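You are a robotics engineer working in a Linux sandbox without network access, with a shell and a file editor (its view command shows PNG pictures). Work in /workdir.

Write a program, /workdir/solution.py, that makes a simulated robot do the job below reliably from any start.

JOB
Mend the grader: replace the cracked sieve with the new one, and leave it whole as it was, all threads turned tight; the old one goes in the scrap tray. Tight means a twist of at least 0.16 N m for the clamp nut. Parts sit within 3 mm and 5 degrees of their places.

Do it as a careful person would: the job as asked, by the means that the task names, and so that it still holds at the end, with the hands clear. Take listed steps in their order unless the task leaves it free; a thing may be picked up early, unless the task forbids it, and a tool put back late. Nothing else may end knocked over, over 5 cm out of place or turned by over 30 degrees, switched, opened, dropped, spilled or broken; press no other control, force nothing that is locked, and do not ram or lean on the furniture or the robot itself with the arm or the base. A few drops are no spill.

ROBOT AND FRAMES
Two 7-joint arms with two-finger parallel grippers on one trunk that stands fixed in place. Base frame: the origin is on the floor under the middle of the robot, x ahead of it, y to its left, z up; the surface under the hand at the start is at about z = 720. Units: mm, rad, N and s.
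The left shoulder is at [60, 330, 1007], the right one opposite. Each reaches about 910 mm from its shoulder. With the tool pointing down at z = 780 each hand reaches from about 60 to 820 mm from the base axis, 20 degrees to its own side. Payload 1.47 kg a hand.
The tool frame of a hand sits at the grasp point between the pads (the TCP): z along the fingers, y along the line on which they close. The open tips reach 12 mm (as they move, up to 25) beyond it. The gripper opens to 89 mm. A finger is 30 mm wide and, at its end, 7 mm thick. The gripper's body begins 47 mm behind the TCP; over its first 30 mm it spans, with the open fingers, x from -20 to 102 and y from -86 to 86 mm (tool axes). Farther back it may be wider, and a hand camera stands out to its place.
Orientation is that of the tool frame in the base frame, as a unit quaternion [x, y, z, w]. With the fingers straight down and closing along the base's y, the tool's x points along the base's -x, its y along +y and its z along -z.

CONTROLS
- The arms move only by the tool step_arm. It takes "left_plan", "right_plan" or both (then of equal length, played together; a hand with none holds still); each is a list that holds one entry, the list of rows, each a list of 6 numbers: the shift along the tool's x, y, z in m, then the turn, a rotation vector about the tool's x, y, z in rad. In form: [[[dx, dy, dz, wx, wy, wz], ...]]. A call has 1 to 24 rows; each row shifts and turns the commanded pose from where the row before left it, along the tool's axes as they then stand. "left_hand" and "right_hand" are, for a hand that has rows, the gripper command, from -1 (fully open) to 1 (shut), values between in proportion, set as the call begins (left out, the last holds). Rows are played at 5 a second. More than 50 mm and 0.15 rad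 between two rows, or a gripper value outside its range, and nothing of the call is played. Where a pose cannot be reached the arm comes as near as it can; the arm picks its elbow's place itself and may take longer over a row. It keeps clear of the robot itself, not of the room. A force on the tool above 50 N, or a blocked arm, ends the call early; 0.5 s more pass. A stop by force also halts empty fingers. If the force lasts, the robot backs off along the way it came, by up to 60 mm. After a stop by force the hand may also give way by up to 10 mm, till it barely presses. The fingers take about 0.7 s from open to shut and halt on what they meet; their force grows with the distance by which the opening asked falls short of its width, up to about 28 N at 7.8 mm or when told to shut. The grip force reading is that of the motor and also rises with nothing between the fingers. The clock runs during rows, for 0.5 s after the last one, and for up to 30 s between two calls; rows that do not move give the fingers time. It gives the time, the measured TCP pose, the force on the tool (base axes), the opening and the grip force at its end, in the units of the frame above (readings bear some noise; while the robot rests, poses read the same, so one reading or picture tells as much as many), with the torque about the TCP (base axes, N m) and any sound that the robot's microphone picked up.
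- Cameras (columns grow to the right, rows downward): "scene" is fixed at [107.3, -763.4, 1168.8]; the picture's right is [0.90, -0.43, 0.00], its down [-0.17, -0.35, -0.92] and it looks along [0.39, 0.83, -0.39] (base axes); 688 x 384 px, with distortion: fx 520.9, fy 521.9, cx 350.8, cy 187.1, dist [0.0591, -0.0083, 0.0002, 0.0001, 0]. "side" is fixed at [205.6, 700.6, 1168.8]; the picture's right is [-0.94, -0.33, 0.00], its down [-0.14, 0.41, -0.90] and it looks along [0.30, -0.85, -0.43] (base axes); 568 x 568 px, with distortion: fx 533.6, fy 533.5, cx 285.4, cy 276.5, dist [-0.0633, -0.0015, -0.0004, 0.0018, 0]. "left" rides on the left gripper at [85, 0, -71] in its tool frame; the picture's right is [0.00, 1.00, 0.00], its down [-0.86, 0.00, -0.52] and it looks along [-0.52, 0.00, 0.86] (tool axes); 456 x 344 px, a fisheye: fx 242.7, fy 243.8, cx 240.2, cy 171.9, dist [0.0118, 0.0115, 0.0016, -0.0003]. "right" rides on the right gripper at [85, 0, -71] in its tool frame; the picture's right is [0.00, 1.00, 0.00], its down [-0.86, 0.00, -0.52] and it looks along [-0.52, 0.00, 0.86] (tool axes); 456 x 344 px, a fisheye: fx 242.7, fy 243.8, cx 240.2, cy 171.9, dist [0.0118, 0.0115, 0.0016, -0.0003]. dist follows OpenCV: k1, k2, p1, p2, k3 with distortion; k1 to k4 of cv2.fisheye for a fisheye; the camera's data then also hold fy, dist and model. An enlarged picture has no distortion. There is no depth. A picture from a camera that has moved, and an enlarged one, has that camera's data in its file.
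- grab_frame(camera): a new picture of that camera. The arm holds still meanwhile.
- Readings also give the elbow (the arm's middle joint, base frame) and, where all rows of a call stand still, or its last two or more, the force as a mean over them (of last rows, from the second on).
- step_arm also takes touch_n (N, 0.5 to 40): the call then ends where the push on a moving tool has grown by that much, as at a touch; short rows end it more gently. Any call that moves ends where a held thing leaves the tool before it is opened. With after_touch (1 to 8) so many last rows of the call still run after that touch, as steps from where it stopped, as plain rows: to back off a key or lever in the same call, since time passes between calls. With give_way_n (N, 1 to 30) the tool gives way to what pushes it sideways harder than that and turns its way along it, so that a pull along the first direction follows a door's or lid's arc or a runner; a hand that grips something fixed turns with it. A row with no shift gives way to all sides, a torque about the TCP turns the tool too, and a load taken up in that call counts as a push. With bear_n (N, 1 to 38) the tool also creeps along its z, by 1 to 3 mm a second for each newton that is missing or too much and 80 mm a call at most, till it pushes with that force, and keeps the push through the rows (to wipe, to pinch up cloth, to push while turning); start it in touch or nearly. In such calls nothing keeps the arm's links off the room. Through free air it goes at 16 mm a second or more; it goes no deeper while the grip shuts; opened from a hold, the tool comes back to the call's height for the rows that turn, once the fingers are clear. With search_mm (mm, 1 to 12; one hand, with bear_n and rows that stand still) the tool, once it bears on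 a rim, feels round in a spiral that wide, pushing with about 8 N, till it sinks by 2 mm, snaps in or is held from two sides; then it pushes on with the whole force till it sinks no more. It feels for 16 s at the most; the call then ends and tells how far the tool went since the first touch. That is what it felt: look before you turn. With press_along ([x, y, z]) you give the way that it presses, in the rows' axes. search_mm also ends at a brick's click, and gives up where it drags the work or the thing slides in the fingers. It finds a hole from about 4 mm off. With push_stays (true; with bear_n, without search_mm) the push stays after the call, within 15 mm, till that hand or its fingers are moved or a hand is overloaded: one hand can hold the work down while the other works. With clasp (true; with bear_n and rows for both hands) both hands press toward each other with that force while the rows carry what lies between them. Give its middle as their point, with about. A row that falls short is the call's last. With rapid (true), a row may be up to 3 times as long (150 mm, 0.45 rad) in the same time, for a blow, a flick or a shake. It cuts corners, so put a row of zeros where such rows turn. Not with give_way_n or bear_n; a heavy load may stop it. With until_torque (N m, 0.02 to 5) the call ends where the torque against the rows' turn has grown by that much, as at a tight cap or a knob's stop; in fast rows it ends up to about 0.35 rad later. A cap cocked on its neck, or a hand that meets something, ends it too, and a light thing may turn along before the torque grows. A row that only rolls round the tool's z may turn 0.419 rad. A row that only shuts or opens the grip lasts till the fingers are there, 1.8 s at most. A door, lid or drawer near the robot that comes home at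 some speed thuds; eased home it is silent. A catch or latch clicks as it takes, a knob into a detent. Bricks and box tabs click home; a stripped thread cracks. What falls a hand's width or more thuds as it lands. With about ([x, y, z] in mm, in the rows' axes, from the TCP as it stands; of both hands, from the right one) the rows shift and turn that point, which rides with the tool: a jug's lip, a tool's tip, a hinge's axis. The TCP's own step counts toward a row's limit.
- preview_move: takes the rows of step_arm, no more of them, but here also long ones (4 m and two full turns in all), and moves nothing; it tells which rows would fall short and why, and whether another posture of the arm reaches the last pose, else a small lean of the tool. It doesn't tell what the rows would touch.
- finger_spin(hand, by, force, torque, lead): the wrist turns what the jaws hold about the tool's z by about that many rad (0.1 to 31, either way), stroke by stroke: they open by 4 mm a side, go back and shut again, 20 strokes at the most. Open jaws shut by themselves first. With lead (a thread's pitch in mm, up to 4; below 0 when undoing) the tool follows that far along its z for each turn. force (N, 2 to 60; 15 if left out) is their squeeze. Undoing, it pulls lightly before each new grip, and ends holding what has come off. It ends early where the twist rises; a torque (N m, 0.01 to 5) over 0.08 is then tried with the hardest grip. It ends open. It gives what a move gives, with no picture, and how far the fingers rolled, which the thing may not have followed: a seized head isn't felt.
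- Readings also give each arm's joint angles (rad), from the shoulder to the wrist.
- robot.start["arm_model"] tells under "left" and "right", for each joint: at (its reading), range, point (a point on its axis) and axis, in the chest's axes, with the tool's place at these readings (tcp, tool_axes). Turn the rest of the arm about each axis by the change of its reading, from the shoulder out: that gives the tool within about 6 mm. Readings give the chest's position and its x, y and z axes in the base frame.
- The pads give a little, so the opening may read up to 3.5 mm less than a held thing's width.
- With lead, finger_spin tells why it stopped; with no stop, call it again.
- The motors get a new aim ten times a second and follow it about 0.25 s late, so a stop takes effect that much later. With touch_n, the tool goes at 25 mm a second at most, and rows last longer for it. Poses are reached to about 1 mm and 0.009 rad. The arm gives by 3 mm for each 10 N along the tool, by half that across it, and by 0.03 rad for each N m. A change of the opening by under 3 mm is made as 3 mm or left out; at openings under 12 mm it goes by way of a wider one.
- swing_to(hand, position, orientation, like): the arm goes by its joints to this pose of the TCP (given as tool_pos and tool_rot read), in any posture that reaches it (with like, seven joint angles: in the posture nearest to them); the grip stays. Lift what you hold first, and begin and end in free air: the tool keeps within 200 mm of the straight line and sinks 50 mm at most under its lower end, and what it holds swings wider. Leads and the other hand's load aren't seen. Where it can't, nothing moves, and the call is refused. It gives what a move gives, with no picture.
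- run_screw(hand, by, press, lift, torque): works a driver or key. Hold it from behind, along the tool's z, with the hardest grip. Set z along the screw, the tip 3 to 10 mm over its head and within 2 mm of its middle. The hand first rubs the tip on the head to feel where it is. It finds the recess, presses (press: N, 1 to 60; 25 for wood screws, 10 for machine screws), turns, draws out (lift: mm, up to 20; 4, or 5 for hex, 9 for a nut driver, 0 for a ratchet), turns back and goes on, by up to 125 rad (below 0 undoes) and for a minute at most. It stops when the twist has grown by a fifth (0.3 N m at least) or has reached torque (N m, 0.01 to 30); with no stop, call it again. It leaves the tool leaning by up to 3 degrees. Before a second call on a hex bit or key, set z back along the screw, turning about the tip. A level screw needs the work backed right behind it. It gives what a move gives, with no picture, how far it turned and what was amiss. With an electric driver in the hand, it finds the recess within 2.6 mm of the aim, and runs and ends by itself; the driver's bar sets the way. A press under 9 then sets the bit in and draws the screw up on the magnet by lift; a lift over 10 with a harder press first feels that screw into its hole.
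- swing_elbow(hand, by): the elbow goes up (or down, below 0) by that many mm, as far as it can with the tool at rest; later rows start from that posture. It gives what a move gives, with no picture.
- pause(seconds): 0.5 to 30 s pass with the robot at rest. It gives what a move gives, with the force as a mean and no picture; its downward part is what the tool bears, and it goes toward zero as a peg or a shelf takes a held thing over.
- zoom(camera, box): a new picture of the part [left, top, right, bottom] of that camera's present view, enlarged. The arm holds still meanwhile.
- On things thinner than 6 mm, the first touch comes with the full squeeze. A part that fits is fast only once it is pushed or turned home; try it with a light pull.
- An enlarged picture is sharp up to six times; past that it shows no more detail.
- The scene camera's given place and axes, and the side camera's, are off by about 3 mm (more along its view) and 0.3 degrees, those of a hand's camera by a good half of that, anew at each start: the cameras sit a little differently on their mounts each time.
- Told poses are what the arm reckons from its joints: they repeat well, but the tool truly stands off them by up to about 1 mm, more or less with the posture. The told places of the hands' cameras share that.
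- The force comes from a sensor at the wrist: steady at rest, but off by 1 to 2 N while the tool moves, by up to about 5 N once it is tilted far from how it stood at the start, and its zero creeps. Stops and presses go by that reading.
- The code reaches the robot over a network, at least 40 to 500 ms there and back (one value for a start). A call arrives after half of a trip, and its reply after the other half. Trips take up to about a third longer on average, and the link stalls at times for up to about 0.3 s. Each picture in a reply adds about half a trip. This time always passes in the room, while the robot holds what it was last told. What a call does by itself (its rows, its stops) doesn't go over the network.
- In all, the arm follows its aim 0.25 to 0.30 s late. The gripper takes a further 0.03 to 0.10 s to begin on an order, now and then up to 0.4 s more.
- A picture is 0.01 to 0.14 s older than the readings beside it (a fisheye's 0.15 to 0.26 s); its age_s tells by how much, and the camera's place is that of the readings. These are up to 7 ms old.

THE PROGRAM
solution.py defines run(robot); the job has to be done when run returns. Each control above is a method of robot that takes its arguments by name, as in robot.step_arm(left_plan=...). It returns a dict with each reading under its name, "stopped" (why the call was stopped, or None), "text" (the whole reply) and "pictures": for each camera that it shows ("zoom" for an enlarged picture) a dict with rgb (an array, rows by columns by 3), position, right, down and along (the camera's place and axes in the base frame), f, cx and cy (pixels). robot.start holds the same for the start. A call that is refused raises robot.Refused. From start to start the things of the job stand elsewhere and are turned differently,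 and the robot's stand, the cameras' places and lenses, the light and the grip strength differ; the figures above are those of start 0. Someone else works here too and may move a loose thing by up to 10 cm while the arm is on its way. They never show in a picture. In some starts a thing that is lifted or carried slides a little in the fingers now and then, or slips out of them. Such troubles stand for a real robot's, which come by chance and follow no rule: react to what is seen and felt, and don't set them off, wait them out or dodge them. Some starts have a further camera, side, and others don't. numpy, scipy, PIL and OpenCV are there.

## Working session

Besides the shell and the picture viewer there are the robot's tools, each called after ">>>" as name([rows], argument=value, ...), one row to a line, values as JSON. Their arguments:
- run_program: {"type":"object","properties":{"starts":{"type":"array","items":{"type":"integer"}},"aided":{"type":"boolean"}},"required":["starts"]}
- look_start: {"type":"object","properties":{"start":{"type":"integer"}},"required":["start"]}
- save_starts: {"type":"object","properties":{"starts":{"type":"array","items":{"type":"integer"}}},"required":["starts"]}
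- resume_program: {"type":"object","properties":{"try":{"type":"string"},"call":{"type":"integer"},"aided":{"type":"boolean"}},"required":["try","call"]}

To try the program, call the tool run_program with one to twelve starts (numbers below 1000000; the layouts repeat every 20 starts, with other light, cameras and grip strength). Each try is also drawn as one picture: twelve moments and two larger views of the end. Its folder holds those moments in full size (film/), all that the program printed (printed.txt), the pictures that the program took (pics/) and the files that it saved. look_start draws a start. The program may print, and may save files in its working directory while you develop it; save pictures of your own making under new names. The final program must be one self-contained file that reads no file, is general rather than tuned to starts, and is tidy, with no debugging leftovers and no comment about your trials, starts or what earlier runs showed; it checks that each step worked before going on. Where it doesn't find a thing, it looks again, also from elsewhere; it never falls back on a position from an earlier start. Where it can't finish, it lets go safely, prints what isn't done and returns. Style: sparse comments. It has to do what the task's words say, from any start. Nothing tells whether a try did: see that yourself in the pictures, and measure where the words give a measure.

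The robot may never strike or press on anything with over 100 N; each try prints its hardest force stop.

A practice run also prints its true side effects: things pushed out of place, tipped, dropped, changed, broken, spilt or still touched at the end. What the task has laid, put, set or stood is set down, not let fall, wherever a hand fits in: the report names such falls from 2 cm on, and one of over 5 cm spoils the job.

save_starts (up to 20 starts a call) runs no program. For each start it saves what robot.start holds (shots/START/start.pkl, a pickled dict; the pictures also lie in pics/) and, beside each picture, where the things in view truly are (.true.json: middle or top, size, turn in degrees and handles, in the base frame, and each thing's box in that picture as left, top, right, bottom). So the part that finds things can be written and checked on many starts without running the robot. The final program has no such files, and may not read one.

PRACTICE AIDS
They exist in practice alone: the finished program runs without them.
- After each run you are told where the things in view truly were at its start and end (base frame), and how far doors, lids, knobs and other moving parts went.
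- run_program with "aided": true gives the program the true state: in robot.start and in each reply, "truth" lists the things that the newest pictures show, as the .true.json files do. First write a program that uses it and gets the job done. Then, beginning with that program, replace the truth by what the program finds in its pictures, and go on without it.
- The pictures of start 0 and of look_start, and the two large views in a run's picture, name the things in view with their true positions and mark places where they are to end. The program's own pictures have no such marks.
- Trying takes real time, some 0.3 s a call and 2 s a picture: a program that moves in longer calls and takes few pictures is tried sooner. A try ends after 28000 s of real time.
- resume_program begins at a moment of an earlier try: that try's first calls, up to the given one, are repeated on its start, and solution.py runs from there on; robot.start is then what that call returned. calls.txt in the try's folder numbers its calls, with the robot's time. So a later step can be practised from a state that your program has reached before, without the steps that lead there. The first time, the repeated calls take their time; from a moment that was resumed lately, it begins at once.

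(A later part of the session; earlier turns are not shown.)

```bash
cd /workdir; cat src/b_find.py src/c_arm.py
```

```text
def grid(middle, span, step, z):
    g = np.arange(-(span // step), span // step + 1) * step
    x, y = np.meshgrid(g + middle[0], g + middle[1], indexing="ij")
    return np.dstack([x, y, np.full(x.shape, float(z))])


def find_grader(views, table):
    """The axis that fits the four coloured bands best in all views, and how well."""
    best = np.array([560.0, 0.0])
    for span, step, heights in ((500, 10, (16.5,)), (50, 2, (9, 24))):
        places = grid(best, span, step, table).reshape(-1, 3)
        total = np.zeros(len(places))
        for view in views:
            facing = np.arctan2(*(view.eye - places)[:, 1::-1].T)
            a = facing[:, None] + np.radians([-60, -30, 0, 30, 60])
            wall = places[:, None] + 56 * np.dstack([np.cos(a), np.sin(a), 0 * a])
            bands = []
            for k, colour in enumerate(("green", "blue", "yellow", "red")):
                seen = [view.sample(tint(view.log, colour), wall + (26 + 21 * k + h) * UP) for h in heights]
                bands.append(np.clip(np.nan_to_num(seen) / 0.25, 0, 1).mean((0, 2)))
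            total += np.prod(bands, 0) ** 0.5
        best = places[total.argmax(), :2] if step > 2 else places[total > 0.97 * total.max() - 1e-9, :2].mean(0)
    return best, total.max()


def seek(view, shape, near, span, z, avoid=(), blockers=()):
    """The best level pose at height z within span of a place, and its score (1 at best)."""
    step = 2.0 if span < 200 else 3.0
    pad = int(shape.radius / step) + 4
    area = grid(near, span + pad * step, step, z)
    places = area[pad:-pad, pad:-pad]

    def layer(height, colour):
        points = area + height * UP
        image = view.sample(tint(view.log, colour), points)
        image[view.fingers_hide(points)] = np.nan
        for other, pose in blockers:
            image[other.hides(pose, view.eye, points.reshape(-1, 3)).reshape(image.shape)] = np.nan
        return image

    def at(image, p):
        i, j = np.rint(p[:2] / step).astype(int) + pad
        return image[i:i + len(places), j:j + len(places)]

    high, low = layer(shape.high, shape.colour), layer(shape.low, shape.colour)
    allowed = apart(places, near) <= span
    for place, distance in avoid:
        allowed &= apart(places, place) > distance
    weight = 1.0
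    if shape.bore:
        top = layer(shape.bore[1], "dark")
        around = np.max([at(top, p) for p in ring(10, 0, 8)], 0)
        hole = np.max([at(top, p) for p in disc(step, step)], 0)
        weight = np.clip(np.nan_to_num(hole - around) / 0.3, 0, 1)
    best = (level(near, z), 0.0)
    for yaw in [0] if shape.form is plain else np.arange(0, shape.period - 1e-6, 6 / shape.radius * 1.5):
        rim = shape.rim[::3] @ rot(UP * yaw).T
        normals = np.cross(shape.tangents[:120:3] @ rot(UP * yaw).T, UP)
        total, count = np.zeros(allowed.shape), np.zeros(allowed.shape)
        for p, n in zip(rim, normals):
            inner, outer = p - 1.3 * step * n, p + 1.3 * step * n
            far = (places[..., :2] + (p - view.eye)[:2]) @ n[:2] > 0
            drop = np.where(far, at(high, inner) - at(high, outer), at(low, inner) - at(low, outer))
            total += np.clip(np.nan_to_num(drop) / shape.contrast, -0.5, 1)
            count += np.isfinite(drop)
        score = cv2.blur(total / np.maximum(count, 0.5 * len(rim)), (2, 2)) * weight * allowed
        if score.max() > best[1]:
            best = (level(places.reshape(-1, 3)[score.argmax()], z, yaw), score.max())
    return best


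def hole_yaw(view, shape, pose):
    """The yaw of a sieve by its holes, nearest to the pose's, and how well the pattern fits."""
    points = disc(48, 1.5) + 1.5 * UP
    axes = axes_of(pose)
    placed = points @ axes.T + pose[:3]
    seen = view.sample(tint(view.log, shape.colour), placed)
    keep = np.isfinite(seen) & ~view.fingers_hide(placed) & ~shape.hit((view.eye - pose[:3]) @ axes, points, False)
    if keep.sum() < 300:
        return pose[5], 0.0
    turns = np.arange(-shape.period / 2, shape.period / 2, np.radians(1))
    solid = 1.0 - shape.pierced(points[keep], turns[:, None])
    match = unit(solid - solid.mean(1, keepdims=True)) @ unit(seen[keep] - seen[keep].mean() + 1e-9)
    return pose[5] + turns[match.argmax()], match.max()


def bare_table(views, axis, table):
    """Places round the grader, and how far each is from anything but bare table."""
    step = 3.0
    places = grid(axis, 480, step, table)
    bare = np.zeros(places.shape[:2], bool)
    for view in views:
        smooth = cv2.GaussianBlur(view.log, (0, 0), 1.0)
        slope = np.hypot(*np.gradient(smooth, axis=(0, 1))).max(2)
        edges, colour = view.sample(cv2.dilate(slope, np.ones((2, 2))), places), view.sample(smooth, places)
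        visible = np.isfinite(edges) & ~view.fingers_hide(places)
        nearby = visible & (np.abs(apart(places, axis) - 130) < 45)
        if nearby.sum() < 500:
            continue
        shade = np.nan_to_num(colour - np.median(colour[nearby], 0))
        calm = visible & (np.nan_to_num(edges) < 0.025) & (np.ptp(shade, axis=2) < 0.15) & (shade.mean(2) > -0.8)
        calm = cv2.morphologyEx(calm.astype(np.uint8), cv2.MORPH_OPEN, np.ones((5, 5)))
        labels = cv2.connectedComponents(calm, connectivity=4)[1]
        votes = np.bincount(labels[nearby & (calm > 0)], minlength=2)
        bare |= (labels == votes.argmax()) & (calm > 0)
    bare = cv2.morphologyEx(np.pad(bare, 2).astype(np.uint8), cv2.MORPH_CLOSE, np.ones((2, 2)))
    return places, step * cv2.distanceTransform(bare, cv2.DIST_L2, 5)[2:-2, 2:-2]


# ---------------------------------------------------------------- arms

FLIP = np.diag([-1.0, 1.0, -1.0])
REACH = 680
PALM = 46
WRIST = (0.45, 5.4)


class Unfinished(Exception):
    """The job can't go on."""


class Lost(Exception):
    """A part is not where it should be, on its seat or in the fingers."""


def raised(pose, z):
    return np.array([*pose[:2], z, *pose[3:]])


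class Arm:
    """One arm. Its poses are written like a part's: zero lean points the fingers straight down."""

    def __init__(self, robot, name):
        self.robot, self.name, self.side = robot, name, 1 if name == "left" else -1
        self.reply = start = robot.start
        self.shoulder = start["chest position"] + start["arm_model"][name]["point"][0] @ np.array(start["chest axes"])
        self.fix = np.zeros(6)
        self.lens = View(start["pictures"][name], tool=self.tool())
        self.aim = level((0, 0), 0, self.yaw_at(self.read("tool_pos"), np.pi + self.roll()))
        self.aim = self.pose()
        self.held, self.resting = None, False

    def read(self, key):
        return np.array(self.reply[f"{self.name}_{key}"], float)

    def roll(self):
        return self.read("joint angles")[6]

    def tool(self):
        return self.read("tool_pos"), Rotation.from_quat(self.read("tool_rot")).as_matrix(), self.read("opening")

    def pose(self):
        position, axes, _ = self.tool()
        pose = pose_of(position, axes @ FLIP)
        pose[5] = self.aim[5] + wrap(pose[5] - self.aim[5])
        return pose

    def bearing(self, place):
        return np.arctan2(place[1] - self.shoulder[1], place[0] - self.shoulder[0])

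    def yaw_at(self, place, wrist=0.9):
        """The yaw there with the wrist this far from the end of its travel."""
        return self.bearing(place) + self.side * wrist

    def wrist_for(self, place, yaw):
        return self.side * (yaw - self.bearing(place)) % (2 * np.pi)

    def distance(self, place):
        return apart(place, self.shoulder)

    def step(self, rows, **options):
        self.reply = self.robot.step_arm(**{f"{self.name}_plan": [np.array(rows, float).tolist()]}, **options)
        self.resting = False
        return not self.reply["stopped"]

    def set_opening(self, width):
        self.step([[0] * 6], **{f"{self.name}_hand": float(np.clip(1 - width / 44.4, -1, 1))})
        return self.read("opening")

    def follow(self, poses, **options):
        """Go through the poses, one a row. False if something stopped the arm."""
        for first in range(0, len(poses), 24):
            path = [self.aim, *poses[first:first + 24]]
            frames = [axes_of(pose) @ FLIP for pose in path]
            rows = [[*(b[:3] - a[:3]) @ axes / 1000, *rotvec(axes.T @ turned)]
                    for a, b, axes, turned in zip(path, path[1:], frames, frames[1:])]
            if not self.step(rows, **options):
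                here = self.pose()
                self.aim = min(path, key=lambda pose: np.abs(pose - here) @ [1, 1, 1, 99, 99, 99])
                self.aim = raised(self.aim, here[2]) if apart(self.aim, here) < 1.5 else here
                self.aim[5] = here[5]
                self.check_hold()
                return False
            self.aim = np.array(path[-1])
        self.check_hold()
        return True

    def check_hold(self):
        if self.held and self.read("opening") < self.held.width - 8:
            raise Lost(f"the {self.held.name} has left the fingers")

    def go(self, goal):
        """A move through free air that eases in and out."""
        for _ in range(3):
            change = goal - self.aim
            rows = max(np.linalg.norm(change[:3]) / (30 if self.held else 45), np.linalg.norm(change[3:]) / 0.14)
            n = int(rows) + 3 if rows > 0.3 else 1
            speeds = np.minimum(np.minimum(np.arange(1, n + 1), np.arange(n, 0, -1)), 2)
            shares = [*np.cumsum(speeds) / speeds.sum(), 1, 1]
            if not self.follow([self.aim + share * change for share in shares]):
                raise Lost(f"the {self.name} arm was stopped on its way")
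            error = self.pose() - goal
            if np.linalg.norm(error[:3]) < 2.5 and np.linalg.norm(error[3:]) < 0.03:
                self.aim = goal + 0.4 * error
                return
            self.aim = self.pose()
        raise Unfinished(f"the {self.name} arm can't reach {np.round(goal[:3])}")

    def feel(self, z, stride=1.2, force=3):
        """Straight up or down to a height. False if it meets something first."""
        n = int(abs(z - self.aim[2]) / stride) + 1
        return self.follow([raised(self.aim, h) for h in np.linspace(self.aim[2], z, n + 1)[1:]], touch_n=force)

    def twist(self, angle, pitch=0.0, stride=0.4, **options):
        """Roll clockwise as seen from above, following a thread. Gives the angle turned."""
        before, roll, n = self.aim[5], self.roll(), int(abs(angle) / stride) + 1
        if self.step([[0, 0, pitch * angle / n / (2000 * np.pi), 0, 0, angle / n]] * n, **options):
            self.aim = self.aim - level((0, 0), pitch * angle / (2 * np.pi), angle)
        else:
            self.aim[5] += self.side * (self.roll() - roll)
            self.aim = self.pose()
        return before - self.aim[5]

    def look(self, points=None):
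        """The hand camera's whole view, or the part of it round these points."""
        tool = self.tool()
        if points is None:
            return View(self.robot.grab_frame(camera=self.name)["pictures"][self.name], self.fix, tool)
        position, axes, _ = self.lens.tool
        uv = self.lens.project((points - tool[0]) @ tool[1] @ axes.T + position)
        size = np.array(self.lens.rgb.shape[1::-1])
        low = np.clip(uv.min(0), 0, size - 40)
        box = [*low, *np.clip(uv.max(0), low + 40, size)]
        reply = self.robot.zoom(camera=self.name, box=[int(v) for v in box])
        return View(reply["pictures"]["zoom"], self.fix, tool)
```

```bash
cd /workdir; cat src/d_job.py
```

```text
# ---------------------------------------------------------------- the job

POST = 150
PITCH = 1.25
LEAD_IN = 4
TIGHT = 0.3
BODY = np.array([(x, y) for x in (-45, 0, 45) for y in (-88, 0, 88)] + [(x, y) for x in (80, 115) for y in (-35, 35)])


class Part:
    """seat: its foot above the table when on the post; width and depth: where the fingers take it."""

    def __init__(self, name, shape, seat=0, width=0, depth=0):
        self.name, self.shape, self.seat, self.width, self.depth = name, shape, seat, width, depth
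        self.pose = self.spot = self.grip = None
        self.on_post, self.yaw = False, None

    def around(self, margin):
        rim = ring(self.shape.radius + margin, 0, 12)
        return np.vstack([rim, rim + self.shape.height * UP]) + self.pose[:3]

    def note_grip(self, hand):
        self.grip = (self.pose[:3] - hand[:3]) @ axes_of(hand), axes_of(hand).T @ axes_of(self.pose)

    def carried_to(self, hand):
        self.pose = pose_of(hand[:3] + axes_of(hand) @ self.grip[0], axes_of(hand) @ self.grip[1])
        return self.pose

    def hand_for(self, place, yaw):
        """The hand's pose, at this yaw, that holds the part level at a place."""
        axes = rot(UP * (yaw + self.turn())) @ self.grip[1].T
        hand = pose_of(place[:3] - axes @ self.grip[0], axes)
        return np.array([*hand[:5], yaw])

    def turn(self):
        return pose_of(UP, self.grip[1])[5]


class Job:
    def __init__(self, robot):
        self.robot = robot
        self.arms = [Arm(robot, "left"), Arm(robot, "right")]
        self.table, self.axis = 720.0, None
        self.nut = Part("clamp nut", NUT, 138.5, 40, 26.5)
        self.lid = Part("lid", LID, 110, 30, 36)
        self.red = Part("red sieve", RED, 89, 20, 31.5)
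        self.old = Part("cracked sieve", YELLOW, 68, 20, 31.5)
        self.new = Part("new sieve", YELLOW, 68, 20, 33.5)
        self.tray = Part("scrap tray", TRAY)
        self.parts = [self.nut, self.lid, self.red, self.old, self.new]
        self.steps = [(self.nut, "table"), (self.lid, "table"), (self.red, "table"), (self.old, "tray"),
                      (self.new, "post"), (self.red, "post"), (self.lid, "post"), (self.nut, "post")]
        self.places = self.room = None

    def mend(self):
        self.survey()
        for k, arm in enumerate(a for a in sorted(self.arms, key=lambda a: -a.distance(self.axis))
                                if a.distance(self.axis) < REACH):
            self.calibrate(arm, touch=k == 0)
        while self.steps:
            self.shift(*self.steps[0])
            self.steps.pop(0)
        self.inspect()

    # ------------------------------------------------------------ getting about

    def rise(self, arm):
        if arm.aim[2] < self.table + POST + 42:
            arm.go(raised(arm.aim, self.table + POST + 50))

    def rest(self, arm):
        if not arm.resting:
            self.rise(arm)
            place = arm.shoulder[:2] + (270, 100 * arm.side)
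            arm.go(level(place, self.table + 280, arm.yaw_at(place)))
            arm.resting = True

    def travel(self, arm, goal):
        """Over the post's height to a pose, with the other arm out of the way."""
        for other in self.arms:
            if other is not arm:
                self.rest(other)
        if apart(arm.aim, goal) > 20 or abs(arm.aim[5] - goal[5]) > 0.3:
            self.rise(arm)
            if goal[2] < self.table + POST + 36:
                arm.go(raised(goal, self.table + POST + 50))
        arm.go(goal)

    def carrier(self, *places):
        arm = min(self.arms, key=lambda a: max(a.distance(p) for p in places))
        return arm if max(arm.distance(p) for p in places) < REACH else None

    def free_yaw(self, arm, place, turn=None):
        """A yaw that keeps the gripper's body off the stack and, turned further by turn, suits the post."""
        def cost(wrist):
            yaw = arm.yaw_at(place, wrist)
            body = place[:2] + BODY @ (rot(UP * yaw) @ FLIP)[:2, :2].T
            crowded = np.maximum(0, 80 - apart(body, self.axis)).sum() * (apart(place, self.axis) > 20)
            cells = np.clip(np.rint((body - self.places[0, 0, :2]) / 3).astype(int), 0, len(self.room) - 1)
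            behind = np.sum((self.room[tuple(cells.T)] == 0) & (body[:, 0] > self.axis[0] + 40)
                            & (apart(body, self.axis) > 100))
            blocked = turn is not None and not WRIST[0] < arm.wrist_for(self.axis, yaw + turn) < WRIST[1]
            return abs(wrist - 0.9) + 0.3 * crowded + behind + 100 * blocked

        return arm.yaw_at(place, min(np.arange(*WRIST, 0.075), key=cost))

    # ------------------------------------------------------------ finding things

    def overview(self, place, height=290):
        """A wide picture round a place from the nearer arm."""
        arm = min(self.arms, key=lambda a: a.distance(place))
        place = place - (70, 0)
        place = arm.shoulder[:2] + (place - arm.shoulder[:2]) * min(1, 600 / arm.distance(place))
        wrist = arm.wrist_for(place, 0)
        self.travel(arm, level(place, self.table + height, arm.yaw_at(place, wrist if 0.45 < wrist < 2 else 0.45)))
        return arm.look()

    def fixed_views(self):
        return [View(self.robot.grab_frame(camera=name)["pictures"][name])
                for name in self.robot.start["pictures"] if name not in ("left", "right")]

    def find_axis(self, views):
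        for place in ((500, 0), (500, 250), (500, -250), (650, 0), None):
            axis, score = find_grader(views, self.table)
            if score > 0.6:
                return self.set_axis(axis)
            if place:
                views = [self.overview(np.array(place, float))] + self.fixed_views()
        raise Unfinished("the grader was not found")

    def set_axis(self, axis):
        self.axis = np.array(axis[:2])
        for part in self.parts:
            if part.on_post:
                part.pose = level(self.axis, self.table + part.seat, 0 if part.pose is None else part.pose[5])

    def survey(self):
        for part in self.parts[:4]:
            part.on_post = True
        self.find_axis([arm.lens for arm in self.arms]
                       + [View(p) for name, p in self.robot.start["pictures"].items() if name not in ("left", "right")])
        views = [self.overview(self.axis + (-40, side * 170)) for side in (1, -1)]
        self.places, self.room = bare_table(views, self.axis, self.table)
        for thing in (self.tray, self.new):
            self.find(thing, views)
        for part in (self.lid, self.red, self.nut):
            part.spot = self.free_spot(part, [a for a in self.arms if a.distance(self.axis) < REACH])

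    def spot_in(self, view, thing, near, span):
        """Look for a loose thing in a view; on success its pose is brought up to date."""
        others = [p for p in self.parts if p is not thing and p.pose is not None and not p.on_post]
        avoid = [(p.pose, 60) for p in others if p.shape is thing.shape]
        options = [(near, span, self.table, avoid + [(self.axis, 50 + thing.shape.radius)])]
        if thing is not self.tray and apart(near, self.axis) < span and thing.pose is not None:
            options.append((self.axis, 6, self.table + thing.seat, []))
        pose, score = max((seek(view, thing.shape, *option) for option in options), key=lambda found: found[1])
        if score < 0.7:
            return False
        if thing.shape.form is plain and thing.pose is not None:
            pose[5] = thing.pose[5]
        thing.pose, thing.on_post = pose, pose[2] > self.table + 20
        return True

    def find(self, thing, views=()):
        """Find a loose thing: in the given views, round its last place, then all over the table."""
        if any(self.spot_in(view, thing, self.axis, 450)
               for view in sorted(views, key=lambda v: v.eye[1] * (-1 if thing is self.tray else 1))):
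            return
        last = self.axis if thing.pose is None else thing.pose[:2]
        for offset, span in (((0, 0), 130), ((60, 0), 190), ((-40, 150), 450), ((-40, -150), 450),
                             ((100, 150), 450), ((100, -150), 450), ((0, 320), 450), ((0, -320), 450)):
            view = self.overview(last + offset, 240 if span < 200 else 290)
            if self.spot_in(view, thing, last, span):
                return
        raise Unfinished(f"the {thing.name} was not found")

    def free_spot(self, part, arms, every=False):
        """A bare place on the table that one of the arms reaches, or every one of them."""
        room = self.room.copy()
        for other in self.parts + [self.tray]:
            for place in (other.spot, None if other.on_post else other.pose):
                if other is not part and place is not None:
                    room = np.minimum(room, apart(self.places, place) - min(other.shape.radius, 90) - 4)
        room = np.minimum(room, apart(self.places, self.axis) - 74)
        need = max(part.shape.radius, 45)
        distances = [arm.distance(self.places) for arm in arms]
        distance = np.max(distances, 0) if every else np.min(distances, 0)
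        worth = (np.minimum(room, need + 16) - 0.03 * apart(self.places, self.axis)
                 - 0.1 * np.clip(self.places[..., 0] - self.axis[0], 0, 120) - 0.2 * np.maximum(0, distance - 590))
        worth[(room < need - 2) | (distance > REACH - 10)] = -np.inf
        if not np.isfinite(worth.max()):
            raise Unfinished(f"there is no room to set the {part.name} down")
        return self.places.reshape(-1, 3)[worth.argmax(), :2]

    # ------------------------------------------------------------ measuring

    def column(self):
        return [(COLUMN, level(self.axis, self.table))]

    def base_points(self, arm):
        return level(self.axis, self.table)[:3] + ring(80, 0, 24)

    def sight_post(self, view, blockers=(), reaches=(5, 2.5, 1.5)):
        """Bring the post's place up to date by the base plate."""
        pose, share = fit(view, BASE, level(self.axis, self.table), [5, 5, 0, 0, 0, 0],
                          self.column() + list(blockers), reaches)
        if share > 0.5:
            self.set_axis(pose)
        return share > 0.5

    def calibrate(self, arm, touch):
        """Views from all round the stack give its axis and the camera's true mount; a touch gives the table."""
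        for _ in range(3):
            views = []
            for wrist in (4.9, 2.8, 0.9):
                self.travel(arm, level(self.axis, self.table + POST + 45, arm.yaw_at(self.axis, wrist)))
                views.append(arm.look(np.vstack([self.base_points(arm), self.lid.around(12)])))
            found = [seek(view, NUT, self.axis, 30, self.nut.pose[2]) for view in views]
            nut = max(found, key=lambda f: f[1])[0]
            self.set_axis(np.median([f[0] for f in found], 0))
            self.nut.pose[5] = nut[5]
            fix, poses, share = self.fit_stack(views, 3 if touch else 0.1)
            if share > 0.45:
                break
            self.find_axis([self.overview(self.axis)] + self.fixed_views())
        else:
            raise Unfinished("the grader could not be measured")
        self.table = poses[0][2]
        self.set_axis(poses[0])
        if touch:
            top = self.nut.pose[2] + 20 + fingertip(0)
            arm.go(level(self.axis, top + 8, arm.aim[5]))
            arm.set_opening(0)
            if not arm.feel(top - 6, 1.0, 2) and abs(arm.pose()[2] - top) < 5:
                self.table += arm.pose()[2] - top
            arm.go(raised(arm.aim, top + 15))
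            arm.set_opening(89)
            self.set_axis(self.axis)
            fix, poses, share = self.fit_stack(views, 0.1)
            self.set_axis(poses[0])
        arm.fix = fix

    def fit_stack(self, views, rise):
        nut = [(NUT, self.nut.pose)]
        return fit_mount(views, [(BASE, level(self.axis, self.table), 0.05, self.column()),
                                 (LID, self.lid.pose, 0.5, nut), (NUT, self.nut.pose, 0.05, ())], rise)

    def sight(self, arm, part):
        """Measure a part at rest under the hand. Gives how far it is from where it was believed to be."""
        before = part.pose.copy()
        points = part.around(12)
        view = arm.look(np.vstack([points, self.base_points(arm)]) if part.on_post else points)
        if part.on_post:
            if not self.sight_post(view):
                self.find_axis([self.overview(self.axis)] + self.fixed_views())
                return np.inf
            guess = part.pose.copy()
        else:
            guess = seek(view, part.shape, before, 14, before[2])[0]
        if part is self.nut:
            guess[5] = seek(view, NUT, guess, 2, guess[2])[0][5]
            pose, share = fit(view, NUT, guess, [3, 3, 0.1, 0, 0, 0.2])
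        else:
            guess[3:] = before[3:]
            pose, share = best_fit(view, part.shape, guess, [3, 3, 1, 0.02, 0.02, 0])
        if share < 0.45:
            raise Lost(f"the {part.name} is not where it was")
        if part.shape.holes:
            yaw, match = hole_yaw(view, part.shape, pose)
            pose[5] = yaw if match > 0.4 else pose[5]
        part.pose = pose
        return apart(pose, before)

    def sight_held(self, arm, part, also=()):
        """Measure how a part sits in the fingers. Gives the view, and whether that was clear."""
        hand = arm.pose()
        guess = part.carried_to(hand)
        view = arm.look(np.vstack([part.around(8), *also]))
        if part is self.nut:
            pose, share = max((fit(view, NUT, guess + level((0, 0), 0, turn), [1.5, 1.5, 1.5, 0.01, 0.01, 0.2])
                               for turn in (0, -0.35, 0.35)), key=lambda found: found[1])
        else:
            pose, share = best_fit(view, part.shape, guess, [3, 3, 3, 0.06, 0.06, 0])
        if share > 0.4:
            if part.shape.holes:
                yaw, match = hole_yaw(view, part.shape, pose)
                pose[5] = yaw if match > 0.4 else pose[5]
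            part.pose = pose
            part.note_grip(hand)
        return view, share > 0.4

    # ------------------------------------------------------------ handling

    def shift(self, part, goal):
        """Bring a part to the table, the tray or the post, finding it again whenever it gets away."""
        for _ in range(8):
            try:
                if goal == "table" and not part.on_post:
                    return
                target = {"table": part.spot, "tray": self.tray.pose, "post": self.axis}[goal]
                arm = self.carrier(part.pose, target)
                if arm is None:
                    self.hand_over(part)
                    continue
                self.take(arm, part, goal == "post")
                if goal == "post":
                    done = self.mount(arm, part)
                else:
                    done = self.scrap(arm, part) if goal == "tray" else self.park(arm, part)
                if done:
                    return
            except Lost as why:
                print(f"{why}: looking again")
                self.let_go()
                self.find(part)
        raise Unfinished(f"the {part.name} could not be brought to the {goal}")

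    def hand_over(self, part):
        arm = self.carrier(part.pose)
        if arm is None:
            raise Unfinished(f"the {part.name} is out of reach")
        part.spot = self.free_spot(part, self.arms, every=True)
        self.take(arm, part, False)
        self.park(arm, part)

    def take(self, arm, part, for_post):
        opening, yaw = part.width + 28, None
        for _ in range(5):
            turn = part.yaw - part.pose[5] if for_post and part.yaw is not None else None
            best = self.free_yaw(arm, part.pose, turn)
            yaw = best if yaw is None or abs(best - yaw) > 0.1 else yaw
            top = self.table + POST if part.on_post else part.pose[2] + part.shape.height
            self.travel(arm, level(part.pose, max(top + 38, part.pose[2] + 65), yaw))
            if abs(arm.read("opening") - opening) > 4:
                arm.set_opening(opening)
            moved = self.sight(arm, part)
            turn = part.yaw - part.pose[5] if for_post and part.yaw is not None else None
            if moved < 6 and abs(self.free_yaw(arm, part.pose, turn) - yaw) <= 0.1:
                break
        else:
            raise Lost(f"the {part.name} would not keep its place")
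        if part.on_post and part.yaw is None and part is not self.nut:
            part.yaw = part.pose[5]
            if part is self.old:
                self.new.yaw = part.yaw
        lean = part.pose[3:5] if lean_of(part.pose) > 0.04 and not part.on_post else (0, 0)
        hand = np.array([*part.pose[:3] + part.depth * axes_of([0, 0, 0, *lean, 0])[:, 2], *lean, yaw])
        if part.on_post:
            hand[:3] = *self.axis, max(self.table + part.seat + part.depth, self.table + POST - PALM - 2)
        arm.go(raised(hand, arm.aim[2]))
        if not (arm.feel(hand[2] + 7, 5, 4) and arm.feel(hand[2])):
            if arm.aim[2] > hand[2] + 4.5:
                raise Lost(f"the fingers met something above the {part.name}")
            arm.go(raised(arm.aim, arm.aim[2] + 0.8))
        if self.sight(arm, part) > 3:
            raise Lost(f"the {part.name} has moved")
        if not -4 < arm.set_opening(0) - part.width < 3:
            arm.set_opening(opening)
            raise Lost(f"the fingers did not get the {part.name}")
        part.note_grip(arm.pose())
        arm.held = part
        if part.on_post:
            if part is self.nut:
                self.unscrew(arm)
            clear = arm.aim[2] + POST - part.seat + 8
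            if not (arm.feel(arm.aim[2] + 7, 1.5, 5) and arm.feel(clear, 5, 6)):
                raise Lost(f"the {part.name} sticks on the post")
        part.on_post = False

    def release(self, arm, part):
        part.carried_to(arm.pose())
        arm.held = None
        arm.set_opening(part.width + 20)
        arm.go(raised(arm.aim, max(arm.aim[2] + 35, self.table + POST + 40 if part.on_post else 0)))

    def set_down(self, arm, part, place, floor):
        """Lower a part till it stands at the floor's height and let go. False if it meets something else."""
        hand = part.hand_for(level(place, floor), arm.aim[5])
        arm.go(raised(hand, arm.aim[2]))
        if arm.feel(hand[2] + 8, 5, 4) and not arm.feel(hand[2] - 8) and abs(arm.aim[2] - hand[2]) < 4:
            self.release(arm, part)
            part.pose = level(part.pose, floor, part.pose[5])
            return True
        arm.go(raised(arm.aim, hand[2] + 50))
        return False

    def park(self, arm, part):
        for _ in range(4):
            if part.spot is None or arm.distance(part.spot) > REACH:
                part.spot = self.free_spot(part, [arm])
            self.travel(arm, part.hand_for(level(part.spot, self.table + 45), self.free_yaw(arm, part.spot)))
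            self.sight_held(arm, part)
            if self.set_down(arm, part, part.spot, self.table):
                part.spot = None
                return True
            self.room = np.minimum(self.room, np.maximum(0, apart(self.places, part.spot) - 20))
            part.spot = None
        raise Unfinished(f"the {part.name} could not be set down")

    def scrap(self, arm, part):
        tray = self.tray
        for _ in range(4):
            self.travel(arm, part.hand_for(level(tray.pose, self.table + 175), self.free_yaw(arm, tray.pose)))
            held = [(part.shape, part.carried_to(arm.pose()))]
            pose, score = seek(arm.look(), TRAY, tray.pose, 130, self.table, blockers=held)
            if score < 0.6 or arm.distance(pose) > REACH:
                break
            tray.pose = pose
            self.travel(arm, part.hand_for(level(pose, self.table + 50), self.free_yaw(arm, pose)))
            view, _ = self.sight_held(arm, part, [tray.around(5)])
            pose, share = fit(view, TRAY, pose, [5, 5, 0, 0, 0, 0.1], [(part.shape, part.pose)], (7, 3, 1.5))
            if share > 0.4:
                tray.pose = pose
                if self.set_down(arm, part, pose, self.table + 4):
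                    return True
        self.park(arm, part)
        self.find(tray)
        return False

    def mount(self, arm, part):
        """Thread a held part on the post and seat it. False if it has to be done over."""
        top = self.table + POST
        entry = LEAD_IN - 1.5 if part is self.nut else 9
        for attempt in range(4):
            wrist = 0.9 if part.yaw is None else arm.wrist_for(self.axis, part.yaw - part.turn())
            if not self.line_up(arm, part, wrist):
                return not self.park(arm, part)
            hand = part.hand_for(level(self.axis, top), arm.aim[5])
            arm.go(raised(hand, hand[2] + 4))
            arm.feel(hand[2] - entry - 4)
            if attempt and arm.aim[2] > hand[2] - entry:
                arm.step([[0] * 6] * 3, bear_n=5, search_mm=3)
                arm.aim = arm.pose()
            if arm.aim[2] < hand[2] - entry:
                break
            arm.go(raised(arm.aim, hand[2] + 12))
        else:
            return not self.park(arm, part)
        if part is self.nut:
            return self.screw_on(arm)
        self.seat(arm, part)
        part.on_post = True
        self.release(arm, part)
        self.set_axis(self.axis)
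        self.sight(arm, part)
        turned = wrap(part.pose[5] - part.yaw, part.shape.period or 2 * np.pi)
        return abs(part.pose[2] - self.table - part.seat) < 2.5 and abs(turned) < 0.06

    def line_up(self, arm, part, wrist):
        """Hover over the post till one picture shows both the part and the base as expected."""
        for _ in range(5):
            if arm.distance(self.axis) > REACH + 15:
                return False
            yaw = arm.yaw_at(self.axis, wrist)
            hand = part.hand_for(level(self.axis, self.table + POST + 14), yaw)
            self.travel(arm, hand)
            view, clear = self.sight_held(arm, part, [self.base_points(arm)])
            if not clear or lean_of(pose_of(UP, part.grip[1])) > 0.15:
                return False
            if not self.sight_post(view, [(part.shape, part.pose)]):
                self.find_axis([arm.look()] + self.fixed_views())
                continue
            if part.yaw is not None:
                yaw += wrap(part.yaw - part.turn() - yaw, part.shape.period or 2 * np.pi)
                wrist += arm.side * (yaw - arm.yaw_at(self.axis, wrist))
                if not WRIST[0] - 0.25 < wrist < WRIST[1] + 0.25:
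                    return False
            better = part.hand_for(level(self.axis, self.table + POST + 14), yaw)
            if np.linalg.norm(better[:3] - hand[:3]) < 2.5 and np.linalg.norm(better[3:] - hand[3:]) < 0.04:
                arm.aim[5] = arm.aim[5]
                arm.go(better) if abs(better[5] - hand[5]) > 0.01 else None
                return True
        return False

    def seat(self, arm, part):
        """Down the post till the part rests, or the palm is just above the post's tip."""
        hand = part.hand_for(level(self.axis, self.table + part.seat), arm.aim[5])
        lowest = max(hand[2] - 3, self.table + POST - PALM + 1)
        for nudge in np.vstack([ring(0, 0, 2), ring(0.8, 0, 4)]):
            if arm.aim[2] > hand[2] + 12 and not arm.feel(hand[2] + 10, 5, 4):
                pass
            elif arm.feel(lowest) or arm.aim[2] < hand[2] + 2.5:
                return
            arm.go(np.array([*(hand[:2] + nudge[:2]), arm.aim[2] + 2, *hand[3:]]))
        raise Lost(f"the {part.name} does not go down the post")

    # ------------------------------------------------------------ the thread

    def regrip(self, arm, roll, foot):
        """Open, roll the wrist to this angle and take the nut again, its foot being at that height."""
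        arm.held = None
        arm.set_opening(self.nut.width + 14)
        arm.twist(-arm.side * (roll - arm.roll()))
        arm.aim[2] = arm.pose()[2]
        arm.go(level(self.axis, self.table + foot + self.nut.depth, arm.aim[5]))
        if not -4 < arm.set_opening(0) - self.nut.width < 3:
            raise Lost("the fingers did not get the clamp nut")
        arm.held = self.nut

    def press(self, arm, depth):
        arm.follow([raised(arm.aim, arm.aim[2] - depth)] * 2)

    def unscrew(self, arm):
        foot, free = self.nut.seat, POST - LEAD_IN
        for stroke in range(14):
            self.regrip(arm, -2.45 * arm.side, min(foot, free))
            turned = 0
            if stroke == 0:
                self.press(arm, 3)
                turned = arm.twist(-0.9, stride=0.1)
                self.press(arm, -3)
            turned += arm.twist(-4.8 - turned, PITCH)
            foot -= turned * PITCH / (2 * np.pi)
            if foot > free + 1:
                self.regrip(arm, -2.2, free)
                self.nut.pose = level(self.axis, self.table + free)
                self.nut.note_grip(arm.pose())
                if arm.feel(arm.aim[2] + 5, 0.7, 3):
                    return
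        raise Unfinished("the clamp nut does not come off")

    def screw_on(self, arm):
        self.nut.on_post = True
        foot = POST - LEAD_IN
        for stroke in range(14):
            self.regrip(arm, 2.45 * arm.side, foot)
            foot = max(self.nut.seat, foot - arm.twist(4.8, PITCH / 2, 0.3, until_torque=0.1) * PITCH / (2 * np.pi))
            if arm.reply["stopped"]:
                break
        for _ in range(2):
            self.regrip(arm, 0.6 * arm.side, foot)
            self.press(arm, 3)
            turned = arm.twist(1.1, stride=0.05, until_torque=TIGHT)
            print("turned", turned)
        self.nut.note_grip(arm.pose())
        self.release(arm, self.nut)
        self.set_axis(self.axis)
        return True

    # ------------------------------------------------------------ ending

    def inspect(self):
        for arm in self.arms:
            self.rest(arm)

    def let_go(self):
        for arm in self.arms:
            part = arm.held
            if part:
                if arm.read("opening") > part.width - 8:
                    arm.feel(self.table + part.depth - 8, 3, 3)
                arm.held = None
                arm.set_opening(part.width + 20)
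            self.rise(arm)


def run(robot):
    job = Job(robot)
    try:
        job.mend()
        print("The grader is mended.")
    except (Unfinished, Lost, robot.Refused) as why:
        print(f"Stopped: {why}.")
        print("Not done: " + ", ".join(f"{part.name} to the {goal}" for part, goal in job.steps))
        job.let_go()
```

```bash
cd /workdir; cat src/z_dev.py; cat tools/build.py tools/brief.py tools/ed.py; ls runs | tail -30
```

```text
# ================================================================ practice harness
import json, pickle, traceback, os, sys, time
np.set_printoptions(precision=2, suppress=True, linewidth=200)
REPLAY = None


def _pack(reply):
    out = {k: v for k, v in reply.items() if k != "pictures"}
    out["pictures"] = list(reply.get("pictures", {}))
    return out


def load_log(folder):
    import glob
    log = json.load(open(folder + "/log.json"))
    files = sorted(glob.glob(folder + "/pics/*.png"), key=lambda f: int(os.path.basename(f).split("_")[0]))
    first = [f for f in files if os.path.basename(f).startswith("000_")]
    files = files[len(first):]

    def load(path):
        d = json.load(open(path[:-4] + ".json"))
        d = {k: np.array(v, float) if isinstance(v, list) else v for k, v in d.items()}
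        d["rgb"] = cv2.imread(path)[:, :, ::-1].copy()
        d["file"] = path
        return d
    for k, (name, kw, reply) in enumerate(log):
        reply["pictures"] = {c: load(f"{folder}/pics/000_{c}.png" if k == 0 else files.pop(0)) for c in reply["pictures"]}
    return log


class Spy:
    def __init__(self, robot, replay=None):
        self.robot, self.Refused, self.log, self.n, self.t = robot, robot.Refused, [], 0, 0
        self.queue = []
        self.start = robot.start
        if replay:
            log = load_log(replay[0])
            self.start, self.queue = log[0][2], log[1:replay[1] + 1]
        self.log.append(("start", {}, _pack(self.start)))

    def __getattr__(self, name):
        def call(**kw):
            self.n += 1
            if self.queue:
                was, _, reply = self.queue.pop(0)
                assert was == name, (self.n, was, name)
            else:
                reply = getattr(self.robot, name)(**kw)
            self.log.append((name, kw, _pack(reply)))
            self.t = reply.get("t", self.t)
            if name == "step_arm":
                h = "left" if "left_plan" in kw else "right"
                extra = [l for l in reply["text"].split("\n") if not l.startswith(("left_", "right_", "chest", "t:", "left joints allow", "stops so far", "right joints allow")) and "changed by as much" not in l]
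                opts = {k: v for k, v in kw.items() if "plan" not in k}
                if VERBOSE or extra:
                    print(f"   #{self.n} t{self.t} {h[0]} {len(kw[h + '_plan'][0])}r {opts} p{reply[h + '_tool_pos']} F{reply[h + '_wrist_force']} T{reply[h + '_wrist_torque'][2]} o{reply[h + '_opening']} j{reply[h + '_joint angles'][6]} {'STOP' if reply['stopped'] else ''} {extra or ''}")
            elif "truth" in reply:
                print(f"   #{self.n} truth", [(t["name"].replace(" sieve", "").replace("grader ", ""), *[int(c) for c in t["centre"][:2]], int(t["foot_top_z"][0]), int(t["yaw"]), t["tilt"]) for t in reply["truth"] if "centre" in t and t["name"] in ("new sieve", "cracked sieve", "red sieve", "grader lid", "clamp nut", "grader base", "scrap tray")])
            return reply
        return call


VERBOSE = True
_depth = []
_names = {id(v): k for k, v in list(globals().items()) if isinstance(v, Shape)}
_p = lambda p: f"[{p[0]:.2f} {p[1]:.2f} {p[2]:.2f} | {np.degrees(p[3]):.1f} {np.degrees(p[4]):.1f} {np.degrees(p[5]):.1f}]"


def _watch(name, text):
    inner = globals()[name]

    def outer(*a, **k):
        _depth.append(0)
        r = inner(*a, **k)
        _depth.pop()
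        if not _depth:
            print(f" #{SPY.n} {name}", text(a, r))
        return r
    globals()[name] = outer


_watch("best_fit", lambda a, r: f"{_names[id(a[1])]} {_p(a[2])} -> {_p(r[0])} share {r[1]:.2f}")
_watch("fit", lambda a, r: f"{_names[id(a[1])]} {_p(a[2])} -> {_p(r[0])} share {r[1]:.2f}")
_watch("seek", lambda a, r: f"{_names[id(a[1])]} span {a[3]} -> {_p(r[0])} score {r[1]:.2f}")
_watch("hole_yaw", lambda a, r: f"{np.degrees(r[0]):.1f} match {r[1]:.2f}")
_watch("find_grader", lambda a, r: f"{r[0]} {r[1]:.2f}")
_watch("fit_mount", lambda a, r: f"fix {r[0][:3]} {r[0][3:] * 1000} {[_p(p) for p in r[1]]} share {r[2]:.2f}")
for _n in ("calibrate", "take", "park", "scrap", "mount", "seat", "unscrew", "screw_on", "find", "hand_over", "let_go", "inspect"):
    def _wrap(inner, n=_n):
        def outer(self, *a, **k):
            print(f"== #{SPY.n} t{SPY.t} {n}", [getattr(x, "name", x) for x in a if not isinstance(x, list)])
            return inner(self, *a, **k)
        return outer
    setattr(Job, _n, _wrap(getattr(Job, _n)))
_run = run


def run(robot):
    global SPY
    SPY = Spy(robot, REPLAY)
    try:
        _run(SPY)
    except Exception:
        print(traceback.format_exc())
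    finally:
        if not getattr(robot, "offline", False):
            print("\n" * 3000)
            json.dump(SPY.log, open("log.json", "w"), default=lambda o: np.asarray(o).tolist())
import glob,sys
src=''.join(open(f).read() for f in sorted(glob.glob('/workdir/src/[a-y]_*.py')))
open('/workdir/tools/sol.py','w').write(src)
if len(sys.argv)>1:
    open('/workdir/solution.py','w').write(src+(open('/workdir/src/z_dev.py').read() if sys.argv[1]=='dev' else ''))
import sys,re,os
for d in sys.argv[1:]:
    f=d+'/log.txt' if os.path.exists(d+'/log.txt') else d+'/printed.txt'
    L=open(f).read().split('\n'); print('#####',d)
    steps=[]; low=[]
    for l in L:
        if l.startswith('=='):
            m=re.match(r"== #(\d+) t([\d.]+) (\w+) \[(.*)\]",l); a=m[4].replace("'",'').replace(' sieve','').replace('clamp ','').replace('left','L').replace('right','R').replace(', True','').replace(', False','').replace(', ','.')
            steps.append(f"{m[3]}({a})@{m[1]}")
        elif l.startswith(' #'):
            m=re.search(r"(share|score|match) ([\d.]+)",l)
            if m and float(m[2])<{'share':0.66,'score':0.8,'match':0.55}[m[1]]: low.append(l[:170])
        elif l.startswith('   #'):
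            if ('[\'' in l or '["' in l) and 'truth' not in l and 'torque grew' not in l: low.append(l[:330])
        elif l.strip(): low.append(l[:200])
    print(' '.join(steps)); print('\n'.join(low))
def sub(f,a,b):
    f='/workdir/src/'+f; s=open(f).read(); assert s.count(a)>=1,(f,a); open(f,'w').write(s.replace(a,b))
def between(f,a,b,new):
    f='/workdir/src/'+f; s=open(f).read(); i=s.index(a); j=s.index(b,i+1) if b else len(s); open(f,'w').write(s[:i]+new+s[j:])
002_start0
003_start0
004_start0
005_start0
006_start0
007_start0
008_start0
009_start0
010_start0
011_start0
012_start0
013_start0
014_start0
015_start0
016_start0
017_start1
018_start0
018_start19
018_start3
018_start5
```

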